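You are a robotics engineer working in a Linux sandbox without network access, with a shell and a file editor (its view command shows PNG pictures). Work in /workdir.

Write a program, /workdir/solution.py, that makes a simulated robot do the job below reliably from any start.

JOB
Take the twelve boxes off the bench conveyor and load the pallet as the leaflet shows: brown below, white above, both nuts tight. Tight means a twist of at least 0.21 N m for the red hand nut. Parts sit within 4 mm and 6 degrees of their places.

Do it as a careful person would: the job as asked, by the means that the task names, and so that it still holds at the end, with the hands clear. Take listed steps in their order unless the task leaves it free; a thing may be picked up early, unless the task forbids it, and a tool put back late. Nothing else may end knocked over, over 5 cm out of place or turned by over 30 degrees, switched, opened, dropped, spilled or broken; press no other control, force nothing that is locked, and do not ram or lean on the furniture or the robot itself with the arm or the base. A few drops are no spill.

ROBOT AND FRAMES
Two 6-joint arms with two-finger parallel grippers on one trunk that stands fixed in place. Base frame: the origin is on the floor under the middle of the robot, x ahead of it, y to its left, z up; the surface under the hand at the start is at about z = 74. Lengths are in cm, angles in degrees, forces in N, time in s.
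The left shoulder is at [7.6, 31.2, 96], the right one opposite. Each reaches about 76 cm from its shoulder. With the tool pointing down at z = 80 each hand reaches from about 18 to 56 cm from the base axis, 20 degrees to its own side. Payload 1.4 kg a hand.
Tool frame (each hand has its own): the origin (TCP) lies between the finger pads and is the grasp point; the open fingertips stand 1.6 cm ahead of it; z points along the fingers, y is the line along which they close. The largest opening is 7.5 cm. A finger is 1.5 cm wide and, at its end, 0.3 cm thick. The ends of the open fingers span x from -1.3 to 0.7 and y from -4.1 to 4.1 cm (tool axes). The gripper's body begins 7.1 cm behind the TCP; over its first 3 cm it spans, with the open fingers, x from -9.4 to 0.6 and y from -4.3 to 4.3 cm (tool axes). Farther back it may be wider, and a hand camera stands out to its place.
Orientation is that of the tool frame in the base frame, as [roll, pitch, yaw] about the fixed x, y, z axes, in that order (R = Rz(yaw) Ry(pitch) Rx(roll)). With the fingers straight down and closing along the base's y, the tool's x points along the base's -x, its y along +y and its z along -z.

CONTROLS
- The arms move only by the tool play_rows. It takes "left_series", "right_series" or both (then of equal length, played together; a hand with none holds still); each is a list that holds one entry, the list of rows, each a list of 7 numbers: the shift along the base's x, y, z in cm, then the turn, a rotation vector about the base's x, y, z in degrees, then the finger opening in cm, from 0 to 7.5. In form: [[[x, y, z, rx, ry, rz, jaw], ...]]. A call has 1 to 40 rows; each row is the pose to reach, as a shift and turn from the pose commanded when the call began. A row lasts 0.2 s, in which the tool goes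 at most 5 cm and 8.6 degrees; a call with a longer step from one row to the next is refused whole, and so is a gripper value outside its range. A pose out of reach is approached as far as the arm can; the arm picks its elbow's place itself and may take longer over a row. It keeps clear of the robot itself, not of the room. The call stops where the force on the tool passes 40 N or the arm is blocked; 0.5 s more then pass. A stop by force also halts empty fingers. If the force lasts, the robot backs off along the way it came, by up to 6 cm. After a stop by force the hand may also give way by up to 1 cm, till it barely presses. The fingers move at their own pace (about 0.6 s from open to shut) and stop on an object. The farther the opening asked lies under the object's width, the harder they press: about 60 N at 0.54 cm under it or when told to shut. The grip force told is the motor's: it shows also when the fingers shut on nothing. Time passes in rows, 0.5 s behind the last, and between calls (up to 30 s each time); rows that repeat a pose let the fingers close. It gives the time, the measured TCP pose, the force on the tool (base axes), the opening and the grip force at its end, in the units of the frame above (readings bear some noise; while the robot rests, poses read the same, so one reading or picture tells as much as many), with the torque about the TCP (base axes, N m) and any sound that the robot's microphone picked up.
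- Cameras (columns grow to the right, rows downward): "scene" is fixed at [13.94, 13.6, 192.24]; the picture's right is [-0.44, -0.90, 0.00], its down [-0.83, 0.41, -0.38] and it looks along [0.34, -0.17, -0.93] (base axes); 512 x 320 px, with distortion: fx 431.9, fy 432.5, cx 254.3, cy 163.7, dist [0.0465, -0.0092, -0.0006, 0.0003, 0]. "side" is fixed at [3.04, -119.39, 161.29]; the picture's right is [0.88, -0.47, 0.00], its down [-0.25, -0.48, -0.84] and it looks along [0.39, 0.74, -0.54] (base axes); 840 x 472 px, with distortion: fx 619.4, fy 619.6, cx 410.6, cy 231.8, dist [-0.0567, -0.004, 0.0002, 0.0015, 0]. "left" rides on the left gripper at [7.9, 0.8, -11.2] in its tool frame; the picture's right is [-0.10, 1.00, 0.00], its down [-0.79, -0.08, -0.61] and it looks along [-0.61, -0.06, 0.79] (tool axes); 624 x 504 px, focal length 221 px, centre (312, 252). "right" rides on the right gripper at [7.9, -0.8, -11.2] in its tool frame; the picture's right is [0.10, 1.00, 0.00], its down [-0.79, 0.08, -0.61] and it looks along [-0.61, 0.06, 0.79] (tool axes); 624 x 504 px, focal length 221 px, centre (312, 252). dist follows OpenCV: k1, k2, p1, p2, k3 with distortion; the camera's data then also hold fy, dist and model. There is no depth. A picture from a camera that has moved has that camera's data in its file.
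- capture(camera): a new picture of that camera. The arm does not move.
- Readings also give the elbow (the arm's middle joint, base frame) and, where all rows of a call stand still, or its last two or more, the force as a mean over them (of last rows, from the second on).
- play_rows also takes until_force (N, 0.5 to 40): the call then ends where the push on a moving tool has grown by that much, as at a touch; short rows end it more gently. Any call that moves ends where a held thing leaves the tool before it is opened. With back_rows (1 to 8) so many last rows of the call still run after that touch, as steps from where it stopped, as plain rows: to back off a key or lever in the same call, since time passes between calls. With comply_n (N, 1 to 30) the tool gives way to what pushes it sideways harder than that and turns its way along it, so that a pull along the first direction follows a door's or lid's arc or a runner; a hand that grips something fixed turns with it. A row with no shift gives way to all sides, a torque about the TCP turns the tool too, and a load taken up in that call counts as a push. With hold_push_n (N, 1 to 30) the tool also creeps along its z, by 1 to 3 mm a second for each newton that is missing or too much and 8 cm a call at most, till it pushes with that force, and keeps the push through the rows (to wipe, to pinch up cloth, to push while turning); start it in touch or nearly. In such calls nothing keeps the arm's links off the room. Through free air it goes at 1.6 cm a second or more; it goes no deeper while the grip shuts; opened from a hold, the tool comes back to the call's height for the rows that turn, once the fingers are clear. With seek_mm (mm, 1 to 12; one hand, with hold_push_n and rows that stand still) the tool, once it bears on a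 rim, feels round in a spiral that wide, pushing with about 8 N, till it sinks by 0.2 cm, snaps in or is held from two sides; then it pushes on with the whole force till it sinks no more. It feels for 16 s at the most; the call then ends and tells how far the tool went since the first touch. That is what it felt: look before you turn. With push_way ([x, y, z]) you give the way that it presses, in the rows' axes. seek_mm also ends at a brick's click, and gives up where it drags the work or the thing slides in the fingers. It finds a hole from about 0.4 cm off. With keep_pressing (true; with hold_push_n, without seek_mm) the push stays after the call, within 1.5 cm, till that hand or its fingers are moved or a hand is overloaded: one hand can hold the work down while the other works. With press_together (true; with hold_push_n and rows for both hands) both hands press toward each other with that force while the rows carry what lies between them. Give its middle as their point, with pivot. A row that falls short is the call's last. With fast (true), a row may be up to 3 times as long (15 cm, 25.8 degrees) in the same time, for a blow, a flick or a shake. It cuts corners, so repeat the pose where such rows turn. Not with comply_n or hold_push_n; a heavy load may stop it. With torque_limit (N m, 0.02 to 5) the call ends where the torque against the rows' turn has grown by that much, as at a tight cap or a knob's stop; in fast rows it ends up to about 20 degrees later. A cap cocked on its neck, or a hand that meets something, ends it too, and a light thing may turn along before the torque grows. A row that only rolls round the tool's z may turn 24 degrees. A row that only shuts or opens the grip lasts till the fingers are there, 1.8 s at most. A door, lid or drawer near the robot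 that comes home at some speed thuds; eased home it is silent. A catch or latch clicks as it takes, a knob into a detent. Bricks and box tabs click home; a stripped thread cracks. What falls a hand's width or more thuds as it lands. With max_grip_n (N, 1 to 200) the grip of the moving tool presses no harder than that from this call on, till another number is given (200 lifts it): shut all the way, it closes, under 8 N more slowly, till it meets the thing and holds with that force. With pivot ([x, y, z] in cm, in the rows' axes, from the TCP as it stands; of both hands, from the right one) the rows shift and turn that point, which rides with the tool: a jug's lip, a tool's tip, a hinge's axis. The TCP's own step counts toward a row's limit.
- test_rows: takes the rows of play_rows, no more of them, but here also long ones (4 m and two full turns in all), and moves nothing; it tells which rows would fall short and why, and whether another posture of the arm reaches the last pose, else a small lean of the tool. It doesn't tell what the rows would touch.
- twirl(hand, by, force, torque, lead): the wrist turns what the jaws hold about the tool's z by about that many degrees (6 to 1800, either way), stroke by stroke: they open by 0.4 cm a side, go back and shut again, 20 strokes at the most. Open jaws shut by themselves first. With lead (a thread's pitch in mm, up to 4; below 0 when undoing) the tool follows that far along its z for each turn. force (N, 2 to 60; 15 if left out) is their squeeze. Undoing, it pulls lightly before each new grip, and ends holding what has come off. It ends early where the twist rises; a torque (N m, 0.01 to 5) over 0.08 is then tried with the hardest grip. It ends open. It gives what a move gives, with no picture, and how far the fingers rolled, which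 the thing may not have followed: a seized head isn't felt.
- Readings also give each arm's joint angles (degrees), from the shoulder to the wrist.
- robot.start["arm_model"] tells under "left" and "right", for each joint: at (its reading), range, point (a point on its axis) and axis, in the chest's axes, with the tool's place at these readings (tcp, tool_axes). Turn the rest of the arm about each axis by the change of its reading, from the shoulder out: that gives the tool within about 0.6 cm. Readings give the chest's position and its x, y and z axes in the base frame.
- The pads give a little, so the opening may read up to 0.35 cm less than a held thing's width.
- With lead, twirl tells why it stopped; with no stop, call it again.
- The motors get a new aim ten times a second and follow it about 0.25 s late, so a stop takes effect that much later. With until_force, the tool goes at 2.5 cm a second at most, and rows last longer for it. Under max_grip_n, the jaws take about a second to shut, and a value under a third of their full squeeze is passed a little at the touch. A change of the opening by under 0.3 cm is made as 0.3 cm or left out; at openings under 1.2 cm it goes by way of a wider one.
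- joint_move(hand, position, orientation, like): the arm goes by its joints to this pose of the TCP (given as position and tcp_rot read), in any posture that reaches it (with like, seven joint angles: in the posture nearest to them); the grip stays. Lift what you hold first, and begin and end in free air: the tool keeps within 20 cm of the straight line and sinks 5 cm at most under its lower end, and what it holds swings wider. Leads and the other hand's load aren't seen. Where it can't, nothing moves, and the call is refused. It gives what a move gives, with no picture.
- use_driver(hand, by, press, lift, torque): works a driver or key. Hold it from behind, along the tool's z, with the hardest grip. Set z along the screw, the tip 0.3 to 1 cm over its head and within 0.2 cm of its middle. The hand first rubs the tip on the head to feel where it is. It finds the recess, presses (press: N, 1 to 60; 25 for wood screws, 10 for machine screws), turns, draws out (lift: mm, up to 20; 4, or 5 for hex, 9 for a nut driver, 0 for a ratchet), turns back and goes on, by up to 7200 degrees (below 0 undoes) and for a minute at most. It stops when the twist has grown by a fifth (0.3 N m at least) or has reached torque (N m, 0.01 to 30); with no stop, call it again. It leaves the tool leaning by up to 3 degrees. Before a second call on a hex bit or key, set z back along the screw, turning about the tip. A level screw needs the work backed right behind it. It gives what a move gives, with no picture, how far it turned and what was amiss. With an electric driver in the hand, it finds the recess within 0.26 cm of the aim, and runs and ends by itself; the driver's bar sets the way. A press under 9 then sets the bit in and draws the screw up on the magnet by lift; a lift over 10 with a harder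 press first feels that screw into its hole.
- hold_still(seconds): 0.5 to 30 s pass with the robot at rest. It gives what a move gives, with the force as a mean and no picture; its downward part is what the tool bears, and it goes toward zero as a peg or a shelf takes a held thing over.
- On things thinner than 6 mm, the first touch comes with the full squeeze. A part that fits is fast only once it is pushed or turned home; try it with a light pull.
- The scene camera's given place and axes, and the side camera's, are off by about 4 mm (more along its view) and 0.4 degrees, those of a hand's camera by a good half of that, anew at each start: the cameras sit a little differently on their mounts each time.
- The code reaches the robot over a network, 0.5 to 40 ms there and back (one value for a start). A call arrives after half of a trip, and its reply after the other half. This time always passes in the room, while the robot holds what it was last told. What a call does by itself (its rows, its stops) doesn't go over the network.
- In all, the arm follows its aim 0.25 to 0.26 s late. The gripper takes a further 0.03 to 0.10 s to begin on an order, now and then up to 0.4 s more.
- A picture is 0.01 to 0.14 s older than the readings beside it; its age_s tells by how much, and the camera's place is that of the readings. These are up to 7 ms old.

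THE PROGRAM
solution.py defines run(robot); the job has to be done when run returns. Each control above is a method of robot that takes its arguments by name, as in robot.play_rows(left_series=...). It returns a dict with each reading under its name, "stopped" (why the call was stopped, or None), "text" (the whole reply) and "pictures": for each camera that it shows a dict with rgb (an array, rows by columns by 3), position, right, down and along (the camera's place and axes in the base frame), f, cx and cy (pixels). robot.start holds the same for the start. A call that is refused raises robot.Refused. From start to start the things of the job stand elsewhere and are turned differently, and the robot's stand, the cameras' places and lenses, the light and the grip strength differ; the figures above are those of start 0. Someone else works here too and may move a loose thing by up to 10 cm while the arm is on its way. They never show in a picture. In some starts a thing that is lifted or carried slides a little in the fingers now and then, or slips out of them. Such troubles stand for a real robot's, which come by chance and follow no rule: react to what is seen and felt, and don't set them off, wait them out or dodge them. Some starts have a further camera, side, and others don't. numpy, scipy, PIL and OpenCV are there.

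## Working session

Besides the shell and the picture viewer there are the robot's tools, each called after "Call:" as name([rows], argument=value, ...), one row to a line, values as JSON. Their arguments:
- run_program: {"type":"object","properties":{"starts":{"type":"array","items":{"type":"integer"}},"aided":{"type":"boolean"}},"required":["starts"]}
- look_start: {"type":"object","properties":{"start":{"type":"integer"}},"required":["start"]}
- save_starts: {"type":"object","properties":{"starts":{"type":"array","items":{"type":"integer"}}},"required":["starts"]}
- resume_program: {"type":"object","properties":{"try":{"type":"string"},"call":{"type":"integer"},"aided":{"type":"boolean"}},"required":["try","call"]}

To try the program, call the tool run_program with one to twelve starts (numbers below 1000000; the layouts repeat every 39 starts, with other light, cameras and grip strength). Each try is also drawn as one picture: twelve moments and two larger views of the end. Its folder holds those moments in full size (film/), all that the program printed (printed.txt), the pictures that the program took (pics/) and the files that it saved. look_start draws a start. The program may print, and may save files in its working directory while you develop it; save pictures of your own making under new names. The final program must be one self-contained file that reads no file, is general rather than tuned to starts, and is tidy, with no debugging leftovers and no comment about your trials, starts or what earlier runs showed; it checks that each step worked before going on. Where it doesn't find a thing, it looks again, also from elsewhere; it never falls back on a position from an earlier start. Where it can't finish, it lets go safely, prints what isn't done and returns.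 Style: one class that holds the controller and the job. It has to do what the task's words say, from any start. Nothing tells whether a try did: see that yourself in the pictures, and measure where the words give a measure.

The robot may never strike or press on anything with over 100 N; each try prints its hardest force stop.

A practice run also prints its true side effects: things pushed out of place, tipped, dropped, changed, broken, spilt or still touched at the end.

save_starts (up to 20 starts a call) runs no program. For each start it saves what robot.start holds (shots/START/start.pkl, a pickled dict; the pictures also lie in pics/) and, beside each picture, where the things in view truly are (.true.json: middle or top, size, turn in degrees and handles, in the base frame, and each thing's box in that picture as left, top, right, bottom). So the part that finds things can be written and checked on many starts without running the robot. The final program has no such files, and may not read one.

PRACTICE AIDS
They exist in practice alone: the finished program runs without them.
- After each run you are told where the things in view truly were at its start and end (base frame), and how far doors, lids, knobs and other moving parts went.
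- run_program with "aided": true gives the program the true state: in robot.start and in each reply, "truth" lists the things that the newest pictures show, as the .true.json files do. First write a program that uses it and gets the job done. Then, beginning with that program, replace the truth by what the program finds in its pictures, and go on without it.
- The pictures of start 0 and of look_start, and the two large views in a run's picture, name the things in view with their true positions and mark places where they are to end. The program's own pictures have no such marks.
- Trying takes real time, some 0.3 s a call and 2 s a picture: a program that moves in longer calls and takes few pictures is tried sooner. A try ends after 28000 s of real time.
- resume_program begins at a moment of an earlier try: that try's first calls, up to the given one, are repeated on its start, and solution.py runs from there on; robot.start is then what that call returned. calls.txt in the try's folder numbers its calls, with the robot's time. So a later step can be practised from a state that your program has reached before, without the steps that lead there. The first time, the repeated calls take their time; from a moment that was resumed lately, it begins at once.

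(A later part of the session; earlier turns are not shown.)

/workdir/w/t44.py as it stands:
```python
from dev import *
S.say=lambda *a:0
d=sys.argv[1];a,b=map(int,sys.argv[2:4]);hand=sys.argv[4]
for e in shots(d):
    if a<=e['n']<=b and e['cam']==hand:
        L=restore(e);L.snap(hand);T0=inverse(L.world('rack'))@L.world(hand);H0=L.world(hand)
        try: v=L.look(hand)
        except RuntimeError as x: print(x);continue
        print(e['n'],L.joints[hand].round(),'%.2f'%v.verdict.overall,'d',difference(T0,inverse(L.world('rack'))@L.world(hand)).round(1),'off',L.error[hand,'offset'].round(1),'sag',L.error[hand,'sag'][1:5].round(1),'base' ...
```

View /workdir/w/a.png

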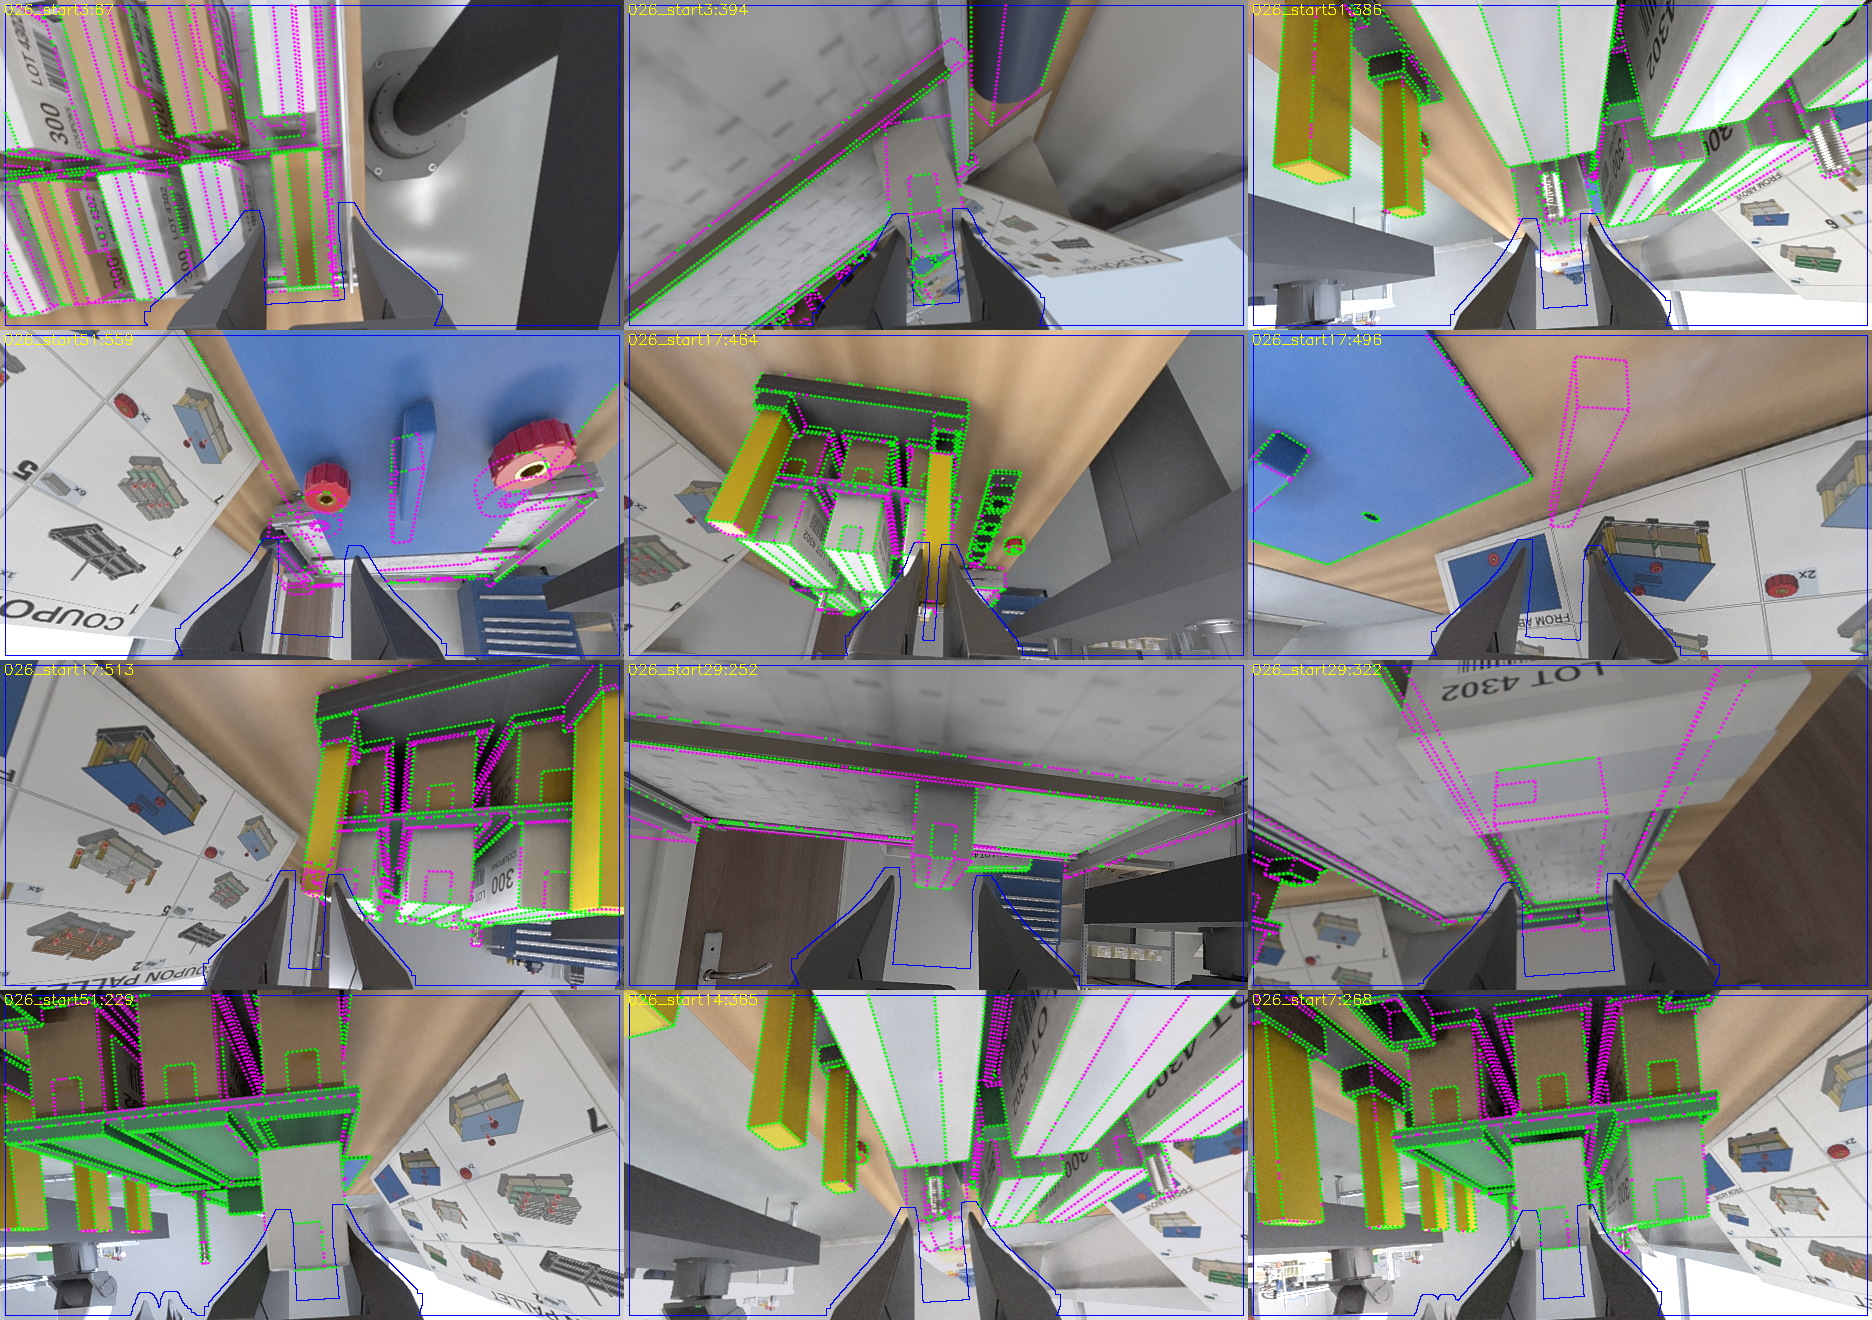

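```bash
cd /workdir/w; ./lg 026_start29 5000 130 | grep -E '#(25[2-9]|26[0-3]|31[0-9]|32[0-9]|33[0-2]) ' | grep -E 'round|search|REFIT|MOVE|look|REAL'; ./lg 026_start17 5000 130 | grep -E '#(46[4-9]|4[7-9][0-9]) '| grep -E 'round|search|REFIT|MOVE|look'; python t44.py 026_start3 1 80 left | cut -c1-150;  python t44.py 026_start51 540 575 right | cut -c1-150
```

```text
446 #252 look {'w2': [110, .3]} bad ['w2']
446 #252 round w2 5 [.56 .54 .52] 0 [-.01 -. 1. 44.5 23.05 79.12]
446 #252 round w2 7 [.52 .52 .51] 0 [-.01 -. 1. 44.5 23.05 79.12]
446 #252 round w2 9 [.68 .67 .65] 0 [-.01 -. 1. 44.5 23.05 79.12]
446 #252 REFIT w2 .3 [. . . . . .]
464 #261 round w2 4 [.79 .73 .62] .63 [-.01 . 1. 44.52 23.05 79.17]
464 #261 search scene camera w2 .63 [-.01 . 1. 44.52 23.05 79.17]
469 #263 look {'w2': [149, .65]} bad ['b5']
469 #263 MOVE right w2 [44.46 23.03] -> plate [-6.17 .] cost 14.94 grip [-.54 . 4.15] [-.83 . -.56] pitch .0 open 5.8
579 #312 look {'w5': [129, .44], 'pallet': [271, .37]} bad ['plate', 'b3']
589 #318 look {'w5': [171, .65]} bad []
589 #318 MOVE left w2 [57. 30.74] -> None [37.05 36.84] cost 69.95 grip [-2.73 -1.63 2.7] [.41 .91 .] pitch .0 open 6.0
604 #320 look {'w2': [123, .0]} bad ['w2']
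604 #320 round w2 9 [.57 .57 .57] .37 [.02 -1. -.05 52.74 24.48 81.31]
604 #320 round w2 8 [.58 .58 .57] .37 [.02 -1. -.05 52.69 24.63 81.37]
604 #320 round w2 6 [.66 .66 .66] .38 [.02 -1. -.06 52.67 24.71 81.41]
604 #320 REFIT w2 .38 [-4.33 -6.03 3.92 -158.26 .33 -3.33]
604 #320 MOVE left w2 [52.67 24.71] -> None [33.32 23.09] cost 41.16 grip [-.42 .78 2.7] [.53 -.85 .] pitch .0 open 6.7
625 #322 REALIGN 0 .34 True
625 #322 REALIGN .3 .27 False
625 #322 REALIGN .6 .29 False
635 #328 round w2 8 [.59 .59 .58] .52 [-1. -. . 48.52 23.41 80.89]
635 #328 round w2 8 [.8 .73 .71] .64 [-.01 -.01 1. 44.58 23.12 79.]
635 #328 search scene camera w2 .64 [-.01 -.01 1. 44.58 23.12 79.]
642 #330 look {'w2': [164, .54]} bad ['b5']
642 #330 MOVE right w2 [44.6 22.98] -> plate [-6.17 5.61] cost 15.63 grip [-.66 . 4.15] [.83 . -.56] pitch 7.0 open 6.25
839 #464 look {'post 3': [53, .05], 'pallet': [481, .41]} bad ['plate', 'post 4', 'post 3', 'b3']
863 #477 MOVE right post 3 [39.06 -25.1] -> pallet [-12.94 6.61] cost 3.25 grip [. -.33 10.33] [. .41 -.91] pitch .0 open 3.8
867 #479 look {'post 3': [24, .6]} bad ['plate']
875 #485 look {'post 3': [9, .59], 'pallet': [129, .48]} bad ['plate', 'w3']
884 #492 look {'post 3': [29, .51]} bad ['plate', 'w2']
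889 #494 look {'post 1': [0, -1], 'post 2': [48, .74], 'post 3': [68, .61], 'post 4': [29, .14]} bad ['plate', 'post 4']
889 #494 round post 4 5 [.29 .29 .28] 0 [-. .01 1. 52.63 -22.4 76.03]
889 #494 round post 4 5 [.41 .36 .36] .37 [-.87 .5 . 68.65 -31.94 74.82]
889 #494 round post 4 4 [.69 .69 .67] .37 [-.82 .48 .32 66.02 -30.43 75.09]
889 #494 REFIT post 4 .37 [13.39 -8.02 -.93 -23.91 -67.24 -17.92]
889 #494 MOVE right post 4 [66.02 -30.43] -> pallet [-12.94 -6.61] cost 25.26 grip [. -1.16 2.74] [. .67 -.74] pitch 6.99 open 4.2
898 #496 look {'post 4': [159, .0]} bad ['post 4']
898 #496 round post 4 1 [.08 .08 .08] 0 [-.82 .48 .32 66.07 -30.38 75.1]
898 #496 round post 4 1 [.08 .08 .08] 0 [-.82 .48 .32 66.07 -30.38 75.1]
898 #496 round post 4 1 [.16 .15 .15] 0 [-.82 .48 .32 66.07 -30.38 75.1]
898 #496 REFIT post 4 .0 [. . . . . .]
8 [-33.  34.  75.  50.   7. -16.] 0.62 d [ 0.4 -0.5 -0.2 -0.4  1.6 -0.6] off [ 0.1  0.1  0.   0.7 -1.   0.3] sag [-0.1 -0.   0.2 -0. ] base [-0.1  0.2
10 [-18.  32.  70.  65.   3.  -7.] 0.65 d [ 0.1 -0.2  0.1  0.1 -0.1 -0.2] off [ 0.1 -0.3  0.   1.2 -1.3  0.3] sag [ 0.  -0.1  0.4 -0.1] base [ 0.3  0.
65 [ 16.  21. 111.  54. -21. -72.] 0.34 d [-0.3  0.2  0.4  0.7 -0.4  0. ] off [ 0.2 -0.5  0.1 -0.1 -1.2  0.7] sag [-0.3 -0.3 -0.8 -0.4] base [-0.9  0.
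the left camera does not see what it should
73 [ -4.  29. 100.  48. -23. -96.] 0.68 d [ 1.2  0.   0.2 -0.3  0.3  0.1] off [ 0.2 -0.5  0.   0.2 -1.6  0.6] sag [-0.3 -0.3 -0.7 -0.4] base [0.2 0.8 
77 [ -4.  27. 105.  46. -23. -97.] 0.67 d [-0.3 -0.1 -0.1 -0.1  0.2 -0.4] off [ 0.4 -0.5  0.7 -0.  -1.6  1.2] sag [-0.2 -0.5 -0.1 -0.3] base [0.3 0.4 
557 [24. 19. 77. 58.  3. -5.] 0.54 d [ 0.  -0.   0.   0.  -0.1 -0. ] off [ 0.2  0.6 -0.1 -2.8 -1.1  3. ] sag [-0.3  0.3 -2.1 -3.4] base [ 0.8 -0.4 -0.
559 [ 18.  59.  27.  75.  25. -47.] 0.67 d [ 0.6  0.4  1.6  0.9 -2.8  0.2] off [ 0.2  0.3 -0.3 -5.1 -1.1  2.7] sag [-0.3  0.2 -2.1 -3.4] base [ 0.5 -0
569 [ 18.  41.  66.  43.  23. -31.] 0.65 d [-0.5 -0.5 -1.7 -0.5  2.6 -0.1] off [ 0.2  0.5 -0.1 -3.  -0.9  3. ] sag [-0.3  0.2 -2.1 -3.4] base [ 1.  -0
```

```bash
cd /workdir/src; wc -l *.py | grep -v _res; cat p4_model.py
```

```text
    43 devtail.py
    14 drop.py
   182 p1_geometry.py
   154 p2_parts.py
   248 p3_vision.py
   445 p4_model.py
   170 p5_move.py
   158 p6_plan.py
   257 p7_hands.py
    77 p8_pallet.py
    59 p8a_nuts.py
   102 p9_job.py
    10 x1.py
     2 x2.py
     2 x3.py
    11 x4.py
    17 x5.py
  1951 total
# ------------------------------------------------------------------------------------- controller

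BOXES = [f"{colour} box {k}" for colour in ("brown", "white") for k in range(1, 7)]
POSTS, NUTS = [f"post {k}" for k in range(1, 5)], ["nut 1", "nut 2"]
MOVABLE = ["pallet", "plate", "lid"] + NUTS + BOXES + POSTS
# Standard deviations of a pose: shift along, and turn about, the axes of what it rests on.
FOUND = (0.6, 0.6, 0.03, 0.15, 0.15, 4)
SET_DOWN = (0.3, 0.3, 0.1, 1.5, 1.5, 3)
JOSTLED = (0.1, 0.1, 0, 0, 0, 0.4)
IN_GRIP = (0.25, 0.06, 0.25, 0.6, 2.5, 0.6)
SLID = (0.4, 0.06, 0.4, 2.5, 5, 0.5)
STRAYED = (0.8, 0.8, 0.3, 4, 4, 7)
HAULED = (1.2, 1.2, 0, 0, 0, 6)
JOINT_ERRORS = {"offset": (0.5, 0.7, 0.7, 3.5, 3, 3), "sag": (0, 0.5, 0.5, 2, 2, 0), "play": 0}

POOR, FAIR, CLEAR, GOOD = 0.22, 0.35, 0.48, 0.58    # grades of how well a part fits a picture
HOVER = 3.6    # how far above a grip the hand stops to look
DETOUR = 12    # the cost of an extra move, in the units of strain
PINCH = 0.8    # the fingers' ends hold a part about this far ahead of the TCP
TILTS = np.arange(-56, 41, 8)    # of the tool about its closing line; below 0 the camera is underneath
FULL_GRIP = 200
GRIP_FORCE = {"brown": 30, "white": 30, "post": 40, "nut": 40, "plate": FULL_GRIP, "lid": FULL_GRIP, "pallet": 40}
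SNUG, TIGHT = 0.17, 0.42    # twist of a nut that meets the lid, and of one that is done: twice what is asked
WRIST_STIFFNESS = 0.145    # N m for each degree that the hand turns less than told
EASY_REACH = 56    # a pallet whose sockets lie farther ahead is drawn up for loading
TRIM_LIMIT = np.array([5, 5, 5, 15, 15, 8])    # how far each soft joint may be aimed past its goal
# Where each hand's camera looks, as seen from the post rack: the first two to calibrate, all to search.
LOOKOUTS = {"right": [(12, -6, 3), (10, -22, 3), (4, -40, 0), (26, -42, 0), (0, 0, 3)],
            "left": [(10, 10, 6), (8, 22, 8), (26, 28, 8), (14, 44, 3)]}
CUBE_TURNS = pose(Rotation.create_group("O").as_matrix().round())


def kind_of(name):
    return name.split()[0]


def cheapest(moves):
    return min(moves, key=lambda move: move.cost)


def backed(tools, distance):
    """Tool poses drawn upward without a step along the closing line."""
    up = (0, 0, 1) - tools[..., :3, 1] * tools[..., 2, 1, None]
    return pose(p=distance * up / norm(up, axis=-1, keepdims=True)) @ tools


def pitched(tools, angle):
    """Tool poses leant along the closing line, about the fingertips."""
    tips = tools @ shift(z=FINGER[0][0])
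    turn = angle * np.cross(tools[..., :3, 1], (0, 0, 1))
    return moved(tips, np.concatenate([0 * turn, turn], -1)) @ shift(z=-FINGER[0][0])


def symmetries(kind):
    """The turns after which a part fills the same place."""
    turns = spin(z=np.arange(0, 360, {"post": 90, "nut": 15}.get(kind, 180)))
    if kind in ("post", "nut"):
        return np.vstack([turns, shift(z=SIZE[kind][2]) @ spin(x=180) @ turns])
    return turns


class PalletLoader:
    """The model of the bench, the control of the arms, and the job."""

    def __init__(self, robot):
        self.robot = robot
        self.random = np.random.default_rng(0)
        self.parts = []                     # things whose place is known
        self.parent, self.local = {}, {}    # every frame's pose in its parent frame
        self.error = {}                     # joint errors: constant, from gravity, and from play
        self.slot, self.covariance = {}, np.zeros((0, 0))
        self.joints, self.reading, self.opening = {}, {}, {}
        self.stowed = []                    # parts that have been loaded and checked
        self.home = None                    # where the pallet was found
        self.backdrop = None                # the first scene picture, blank where loose parts stood
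        self.balked = []                    # tool poses at which something went wrong
        self.misses = Counter()             # how often each part was not recognized where it was expected
        self.put("trunk", np.eye(4), (2, 2, 0.4, 0.6, 0.6, 1))    # the model takes the bench to be level
        for hand in SIDE:
            self.put(hand + " base", np.eye(4), (4, 4, 2, 0.25, 0.9, 0.25), "trunk")
            self.parent[hand] = hand + " base"
            for source, spread in JOINT_ERRORS.items():
                self.error[hand, source] = np.zeros(6)
                self.doubt((hand, source), spread)
            # Whatever the errors, in mid-workspace the fingertips lie close to where they are read.
            self.joints[hand] = np.array([0, 45, 70, 65, 0, 0])
            self.local[hand] = forward(hand, self.joints[hand])
            rows = solve(twist_basis(self.world(hand)), self.leverage(hand) - self.leverage("trunk"))[:3]
            linked = rows @ self.covariance
            self.covariance -= linked.T @ solve(linked @ rows.T + 0.17 ** 2 * np.eye(3), linked)
        self.take_reply(robot.start, SIDE)
        self.command, self.jaw = dict(self.reading), dict.fromkeys(SIDE, FULL_OPENING)
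        self.trim = {hand: np.zeros(6) for hand in SIDE}

    # ---- the model: frames with uncertain poses

    def world(self, name):
        return np.eye(4) if name is None else self.world(self.parent[name]) @ self.local[name]

    def put(self, name, T, spread, parent=None):
        """Take a frame to be at T from now on, fixed to its parent."""
        self.parent[name], self.local[name] = parent, inverse(self.world(parent)) @ T
        self.doubt(name, spread, afresh=True)
        if kind_of(name) in MESHES and name not in self.parts:
            self.parts.append(name)

    def forget(self, name):
        """Take a part to be missing; its last pose is kept as a hint for the search."""
        self.put(name, self.world(name), STRAYED)
        self.parts.remove(name)

    def doubt(self, name, spread, afresh=False):
        """Add to the uncertainty of a frame or of a set of joint errors."""
        if name not in self.slot:
            self.slot[name] = slice(len(self.covariance), len(self.covariance) + 6)
            self.covariance = np.pad(self.covariance, (0, 6))
        slot = self.slot[name]
        if afresh:
            self.covariance[slot] = self.covariance[:, slot] = 0
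        axes = np.kron(np.eye(2), self.local.get(name, np.eye(4))[:3, :3])
        self.covariance[slot, slot] += axes.T * np.square(spread) @ axes

    def leverage(self, name):
        """Motion of a frame about the origin per unit of each of the filter's unknowns."""
        if name is None:
            return np.zeros((6, len(self.covariance)))
        result, T = self.leverage(self.parent[name]), self.world(name)
        if name in SIDE:
            by_joint = twist_basis(pose(p=T[:3, 3])) @ jacobian(name, self.joints[name])
            result[:, self.slot[name, "offset"]] = result[:, self.slot[name, "play"]] = by_joint
            result[:, self.slot[name, "sag"]] = by_joint * gravity_load(name, self.joints[name])
        else:
            result[:, self.slot[name]] = twist_basis(T)
        return result

    def correct(self, change):
        for name, slot in self.slot.items():
            if name in self.error:
                self.error[name] = self.error[name] + change[slot]
            else:
                self.local[name] = self.local[name] @ moved(np.eye(4), change[slot])
        for hand in SIDE:
            self.local[hand] = forward(hand, self.posture(hand))

    def joint_error(self, hand, joints):
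        sag = self.error[hand, "sag"] * gravity_load(hand, joints)
        return self.error[hand, "offset"] + self.error[hand, "play"] + sag

    def posture(self, hand):
        """The true joint angles."""
        return self.joints[hand] + self.joint_error(hand, self.joints[hand])

    def take_reply(self, reply, hands_moved):
        for hand, side in SIDE.items():
            turn = Rotation.from_euler("xyz", reply[hand + "_tcp_rot"], degrees=True)
            self.reading[hand] = pose(turn.as_matrix(), reply[hand + "_position"])
            self.joints[hand] = backward(hand, self.reading[hand])
            if np.isnan(self.joints[hand]).any():
                a = reply[hand + "_joint angles"]
                self.joints[hand] = np.array([-side * a[0], a[1], a[3], a[4], side * (a[5] - 90), -side * a[6]])
            self.opening[hand] = reply[hand + "_opening"]
            if hand in hands_moved:
                slot = self.slot[hand, "play"]
                self.error[hand, "play"] = 0.8 * self.error[hand, "play"]
                self.covariance[slot] *= 0.8
                self.covariance[:, slot] *= 0.8
                self.doubt((hand, "play"), (0.09, 0.05, 0.05, 0.15, 0.15, 0.15))
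            self.local[hand] = forward(hand, self.posture(hand))

    def rides_on(self, name, frame):
        return name is not None and (name == frame or self.rides_on(self.parent[name], frame))

    def load(self, hand):
        """What the hand holds, or None."""
        return next((name for name in self.parts if self.parent[name] == hand), None)

    def solids(self, without=(), extra=()):
        """Blocks to keep clear of, as clearance takes them; extra is a list of (kind, pose)."""
        things = [(kind_of(name), self.world(name)) for name in self.parts
                  if not any(self.rides_on(name, other) for other in without)]
        blocks = []
        for kind, T in things + [("trunk", self.world("trunk"))] + list(extra):
            into = inverse(T).astype(np.float32)
            for x, y, a, b, low, high in SOLIDS[kind]:
                middle, size = np.float32([[x, y, (low + high) / 2], [a, b, high - low]])[..., None]
                blocks.append((into[:3, :3], into[:3, 3:] - middle, size / 2))
        return blocks

    def ground(self, places, without=()):
        """Height of the uppermost broad surface at each place (x, y)."""
        height = np.full(len(places), BENCH_TOP - 1)
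        for name in self.parts:
            T, ignored = self.world(name), any(self.rides_on(name, other) for other in (*without, *SIDE))
            if kind_of(name) not in ("leaflet", "nut", "post") and T[2, 2] > 0.98 and not ignored:
                _, _, a, b, _, top = SOLIDS[kind_of(name)][0]
                local = (places - T[:2, 3]) @ T[:2, :2]
                over = (np.abs(local) < (a / 2, b / 2)).all(1) | (name == "bench")
                height = np.maximum(height, over * (T[2, 3] + top + local @ T[2, :2]))
        return height

    # ---- seeing

    def snap(self, camera):
        """A new picture, undistorted, with a mask of where the robot is not in the way."""
        picture = self.robot.capture(camera=camera)["pictures"][camera]
        focal = np.array([picture["f"], picture.get("fy", picture["f"])])
        centre = np.array([picture["cx"], picture["cy"]]) - 0.5
        rgb = np.asarray(picture["rgb"], np.uint8)
        if np.any(picture.get("dist", 0)):
            matrix = np.vstack([np.c_[np.diag(focal), centre], (0, 0, 1)])
            rgb = cv2.undistort(rgb, matrix, np.array(picture["dist"], float))
        frame = camera + " camera"
        if frame not in self.local:
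            u, _, v = np.linalg.svd(np.c_[picture["right"], picture["down"], picture["along"]])
            spread, parent = ((0.2, 0.3), camera) if camera in SIDE else ((0.5, 0.4), "trunk")
            self.put(frame, pose(u @ v, picture["position"]), np.repeat(spread, 3), parent)
        if camera in SIDE:
            rgb = rgb[:int(centre[1] + 0.36 * focal[1]) // 2 * 2]    # below this is the gripper's body
        view = Record(frame=frame, eye=self.world(frame), far=camera not in SIDE,
                      rgb=neutralized(rgb), focal=focal, centre=centre)
        view.clear = self.robot_mask(view) == 0
        drawing = self.draw(view)
        ids = drawing.ids[::2, ::2] * view.clear
        if ids.any():    # the exposure varies: make the picture as bright as the model
            view.rgb *= np.median(drawing.colours.sum(1)[ids[ids > 0]] / (view.rgb[ids > 0].sum(1) + 1))
        return view

    def robot_mask(self, view):
        mask = np.zeros(view.rgb.shape[:2], np.uint8)
        for hand in SIDE:
            T, half = self.world(hand), self.opening[hand] / 2
            if self.parent[view.frame] == hand:
                hulls = [[(x, side * y, z) for z, back, t in FINGER for x in (back, 0.78) for y in (half, half + t)]
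                         for side in (-1, 1)]
                hulls = [hull[k:k + 8] for hull in hulls for k in range(0, len(hull) - 4, 4)]
                for hull in hulls + [rectangle(-4.3, 0, 10.2, 2 * half + 4.8, -5.9)]:
                    pixels = project(view, carry(T, np.array(hull))).astype(np.int32)
                    cv2.fillConvexPoly(mask, cv2.convexHull(pixels), 1)
            else:
                middles, radii = self.arm_spheres(hand, self.posture(hand), self.opening[hand])
                depths = carry(inverse(view.eye), middles)[:, 2]
                for pixel, radius, depth in zip(project(view, middles).astype(int).tolist(), radii, depths):
                    if depth > 5:
                        cv2.circle(mask, pixel, int((radius + 0.7) / depth * view.focal[0]), 1, -1)
        return cv2.dilate(mask, np.ones((11, 11)), borderValue=1)

    def draw(self, view):
        view.eye = self.world(view.frame)
        meshes = FAR_MESHES if view.far else MESHES
        shadowed = {name: 0 if name in POSTS else 0.5 for name in map(self.load, SIDE)}    # by the gripper
        return render(view, [(meshes[kind_of(name)], self.world(name), shadowed.get(name, 1)) for name in self.parts])

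    def align(self, view):
        """Where a camera's direction is very uncertain, get it roughly right from the picture as a whole."""
        basis = twist_basis(self.world(view.frame))
        rows = solve(basis, self.leverage(view.frame))
        spread = rows @ self.covariance @ rows.T
        if np.trace(spread[3:, 3:]) > 2 ** 2:
            drawing = self.draw(view)
            edges = edge_points(view, drawing)
            if len(edges.uv) > 100:
                motion = -align_pictures(view, paint(view, drawing, 200), edges, edges.owner >= 0, view.eye,
                                         np.linalg.cholesky(spread), self.random)
                matrix = basis.T @ edges.slope.T @ edges.slope @ basis / (len(edges.uv) * 1.5 ** 2)
                gain = self.covariance @ rows.T @ solve(np.eye(6) + matrix @ spread, matrix)
                self.correct(gain @ motion)
                self.covariance = self.covariance - gain @ rows @ self.covariance

    def track(self, view):
        """Correct the model by a picture. Tells how well each part in view fits, and how many edges speak for it."""
        self.align(view)
        prior, change = self.covariance, np.zeros(len(self.covariance))
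        for reach in (12, 5, 3):
            drawing = self.draw(view)
            edges, drawn = edge_points(view, drawing), paint(view, drawing, 10 + 4 * reach)
            count = np.bincount(edges.owner, minlength=len(self.parts))
            step, covariance, fits, support = -change, prior, {}, Counter()
            view.fit = {}  # DEV
            if count.sum() == 0:
                break
            match_edges(view, drawn, edges, reach)
            for number in sorted(np.flatnonzero(count >= 6), key=lambda k: (self.parts[k] == "conveyor", -count[k])):
                name, own, surfaces = self.parts[number], edges.owner == number, drawing.owner == number
                if name in ("bench", "leaflet"):
                    continue
                basis = twist_basis(self.world(name))
                rows = solve(basis, self.leverage(name) - self.leverage(view.frame))
                looseness = np.repeat((0.15, 0.4) if name == "conveyor" else (0.025, 0.12), 3)
                expected, spread = rows @ step, rows @ covariance @ rows.T + np.diag(looseness ** 2)
                matrix, evidence, agreement = fit_motion(edges.slope[own] @ basis, edges.shifts[own],
                                                         edges.merit[own], expected, spread, reach, self.random)
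                telling = ((edges.contrast[own] / 12) ** 2).clip(0.3 * (edges.beyond[own] != number), 1)
                outline = np.average(agreement, weights=telling)
                if reach > 3 or name == "conveyor":
                    outline *= 1.5
                elif not view.far:
                    outline = weakest_agreement(agreement, edges.normal[own] * telling[:, None] ** 0.5)
                colour = np.average([1, *drawing.likeness[surfaces]], weights=[8, *drawing.area[surfaces]])
                view.fit[name] = (count[number], outline, colour, edges.uv[own], agreement)  # DEV
                support[name] = (agreement - 0.5).sum() * (name != "conveyor")    # its model is rough
                fit = outline * (colour > 0.35 or name in ("rack", "pallet") or self.parent[name] is not None)
                if not 0 < fit < FAIR or count[number] >= 25 or agreement.mean() < 0.1:
                    fits[name] = fit
                if fit > FAIR:
                    gain = covariance @ rows.T @ np.linalg.inv(np.eye(6) + matrix @ spread)
                    step = step + gain @ (evidence - matrix @ expected)
                    covariance = covariance - gain @ matrix @ rows @ covariance
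            self.correct(step)
            change += step
        self.covariance = (covariance + covariance.T) / 2
        weight = dict(zip(self.parts, count.clip(0, 300)))
        load = [name for name in fits if self.rides_on(name, "pallet")]
        around = [name for name in fits if self.parent[name] not in SIDE]
        overall, together = (np.average([GOOD, *map(fits.get, names)], weights=[1, *map(weight.get, names)])
                             for names in (around, load))
        # Little shows of a loaded pallet, so it is judged together with its load.
        return Record(fits=fits | {"pallet": together} if load else fits, support=support, overall=overall)

    def scattered(self, name, region, attitudes=np.eye(4)[None], count=30000):
        """Random poses in which a part would rest in a region, given as (pose, length, width)."""
        frame, length, width = region
        x, y, yaw = self.random.uniform(-0.5, 0.5, (3, count)) * np.c_[[length, width, 360]]
        size = np.array(SIZE.get(kind_of(name), (0, 0, 0)))
        middles = pose(p=carry(frame, vector(x, y, 0))) @ spin(z=yaw) @ self.random.choice(attitudes, count)
        supports = carry(middles, self.random.uniform(-0.4, 0.4, (count, 1, 3)) * size)[:, 0]
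        without = [name] if name in self.local else MOVABLE    # at first no part lies on another
        middles[:, 2, 3] = self.ground(supports[:, :2], without) + np.abs(middles[:, 2, :3]) @ size / 2
        return middles @ shift(z=-size[2] / 2)

    def search_maps(self, view, name, paint_name):
        """What resemblance needs of a picture. Like parts, and what has not changed, hardly count."""
        colour = np.array(PAINTS[paint_name])
        others = [other for other in self.parts if not self.rides_on(other, name)]
        view.eye = self.world(view.frame)
        drawing = render(view, [(MESHES[kind_of(other)], self.world(other), 1) for other in others])
        twins = [number for number, other in enumerate(others) if kind_of(other) == kind_of(name)]
        fresh = view.clear & ~np.isin(drawing.owner, twins)[drawing.ids[::2, ::2]]
        lit, shaded = (likeness(view.rgb, k * colour, GLARE.get(paint_name, 0)) for k in (1, SHADE))
        if view.far:
            lit *= (view.rgb.sum(2) / colour.sum()).clip(0, 1) ** (2 * (paint_name == "white"))
            if self.backdrop is not None:
                same = norm(cv2.GaussianBlur(view.rgb - self.backdrop, (0, 0), 1.2), axis=2) < 22
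                fresh &= cv2.erode(same.astype(np.uint8), np.ones((9, 9))) == 0
        colours = np.where(fresh[..., None], np.dstack([lit, shaded]), 0.2)
        colours = np.pad(colours[1:-1, 1:-1], ((1, 1), (1, 1), (0, 0)))
        slopes = gradients(view.rgb, 0.8) * view.clear[..., None]
        return [np.ascontiguousarray(layers, np.float32) for layers in (colours, *np.dsplit(slopes, 2))]

    def candidates(self, view, name, poses, spread):
        """The few poses that fit a part best to a picture, found by varying the given ones."""
        faces, size = body(kind_of(name)), np.array(SIZE.get(kind_of(name), (0, 0, 0)))
        maps, solids = self.search_maps(view, name, faces[0][1]), self.solids([name])
        middle, core = np.vstack([faces[0][0], faces[1][0]]).mean(0), size.min() / 2 - 0.8
        lively = cv2.GaussianBlur(norm(np.dstack(maps[1:]), axis=2), (0, 0), 8) ** 0.3
        promise = sample(cv2.blur(maps[0].max(2), (5, 5)) * lively, project(view, carry(poses, middle[None])))[:, 0]
        poses = poses[np.argsort(-promise * self.random.uniform(0.4, 1, len(poses)))[:6000]]
        for stride in (2, 1.4, 1, 0.5) * (3 if spread == STRAYED else 1) + (0.25, 0):
            centred = poses @ pose(p=middle)
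            scores = resemblance(view, faces[:2] if name in NUTS else faces, poses, *maps)
            scores *= clearance(centred[:, None, :3, 3], core, solids) > 0
            if spread == STRAYED:    # it must rest on something
                scores *= np.exp(-clearance(carry(poses, hull_points(kind_of(name), 4)), 0, solids) ** 2 / 4)
            # Keep the best of each neighbourhood, so that one spot does not crowd out the others.
            order, marks = np.argsort(-scores), np.c_[centred[:, :3, 3], np.abs(poses[:, :3, :3]) @ size / 2]
            best = order[np.sort(np.unique(marks[order] // 1.5, axis=0, return_index=True)[1])[:20]]
            steps = stride * np.array(spread) * self.random.normal(size=(50, len(best), 6))
            poses = np.vstack([poses[best], *(moved(centred[best], steps) @ pose(p=-middle))])
        view.scores = scores[best[:3]]  # DEV
        apart = norm(marks[best, None] - marks[best], axis=2) > 1
        worthy = scores[best] > max(0.22, 0.75 * scores.max())
        return [poses[k] for k in range(len(best)) if worthy[k] and apart[k, :k].all()][:4]

    def remembered(self):
        return [part.copy() for part in (self.parts, self.parent, self.local, self.error, self.slot, self.covariance)]

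    def recall(self, memory):
        self.parts, self.parent, self.local, self.error, self.slot, self.covariance = [part.copy() for part in memory]

    def best_fit(self, view, name, poses, spread, hand=None, to_beat=-np.inf):
        """Try a part in several poses, and enter it where it fits a picture best. Tells how well."""
        before = self.remembered()
        best = Record(support=to_beat, fit=0, memory=before)
        for T in poses:
            in_place = name in self.parts and norm(difference(self.world(name), T)[:3]) < 1
            self.put(name, T, spread, self.parent[name] if in_place else hand)
            if name in BOXES and not hand:
                self.doubt(name, (0, 0, 0.08, 1, 1, 0))    # it may sit on a rail
            if name == "rack":
                for fixture, place in FURNITURE.items():
                    self.put(fixture, T @ shift(*place), (0.2, 0.2, 0.02, 0.05, 0.05, 0.2), name)
                for post, slot in zip(POSTS, RACK_SLOTS):
                    self.put(post, T @ shift(*slot, 0.45), (0.04, 0.04, 0.04, 0.5, 0.5, 2), name)
            verdict = self.track(view)
            if view.far:    # from afar a nut or a post shows too few edges to judge by
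                verdict.fits = dict.fromkeys(NUTS + POSTS, GOOD) | verdict.fits
            fit = min(verdict.fits.get(part, 0) for part in [name] + POSTS * (name == "rack"))
            support = verdict.support[name] if hand else sum(verdict.support.values())
            if fit > FAIR and support > best.support:
                best = Record(support=support, fit=fit, memory=self.remembered())
            self.recall(before)
            if best.fit >= GOOD and T[2, 2] > 0.7 and not hand:
                break
        self.recall(best.memory)
        return best.fit

    def trace_pallet(self, view):
        """Where the pallet may have slid to, going by the looks of it together with its load."""
        before, T = self.remembered(), self.world("pallet")
        self.put("pallet", T, FOUND)
        drawing = self.draw(view)
        edges = edge_points(view, drawing)
        loaded = np.array([self.rides_on(name, "pallet") for name in self.parts])[edges.owner]
        self.recall(before)
        if loaded.sum() < 20:
            return T
        root = np.diag((4, 4, 0, 0, 0, 8))
        return T @ moved(np.eye(4), align_pictures(view, paint(view, drawing, 200), edges, loaded, T, root, self.random))

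    def search(self, view, name):
        """Search a picture for a part, and enter it in the model if it is there. Tells how well it fits."""
        bench = self.world("bench"), *BENCH_SIZE
        if name not in self.local:
            region = (self.world("conveyor"), *BELT_SIZE) if name in BOXES else bench
            poses = self.scattered(name, (shift(40), 70, 140) if name == "rack" else region)
            poses = [T @ spin(z=180 * (T[0, 0] < 0)) for T in self.candidates(view, name, poses, FOUND)]
            return self.best_fit(view, name, poses, FOUND)
        # It has been seen before: it may have been shifted, or have fallen on a side, or lean on something.
        fit, last = 0, self.world(name)
        nearby, falls = (pose(p=last[:3, 3]), 24, 24), 3 if name in BOXES + POSTS else 1
        lying = spin(x=[0, 90, 0], y=[0, 0, 90])[:falls]
        leaning = spin(*self.random.normal(0, 7 * falls, (2, 300, 1))) @ lying
        rounds = [(nearby, pose(levelled(last)[None, :3, :3]), FOUND),
                  (nearby if name in self.parts else bench, lying, FOUND), (nearby, leaning.reshape(-1, 4, 4), STRAYED)]
        for region, attitudes, spread in rounds:
            poses = [last, self.trace_pallet(view)] if name == "pallet" else [self.world(name)] * (name in self.parts)
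            for T in self.candidates(view, name, self.scattered(name, region, attitudes), spread):
                poses.append(nearest(T @ symmetries(kind_of(name)), last))
                if name in BOXES and T[2, 2] < 0.7:    # only tape and label tell its top from its bottom
                    poses.append(T @ shift(z=BOX[2]) @ spin(x=180))
            fit = self.best_fit(view, name, poses, spread) or fit
            say('    round', name, len(poses), view.scores, fit, self.world(name)[:3, 2:].T.ravel())  # DEV
            if fit >= GOOD:
                break
        return fit
```

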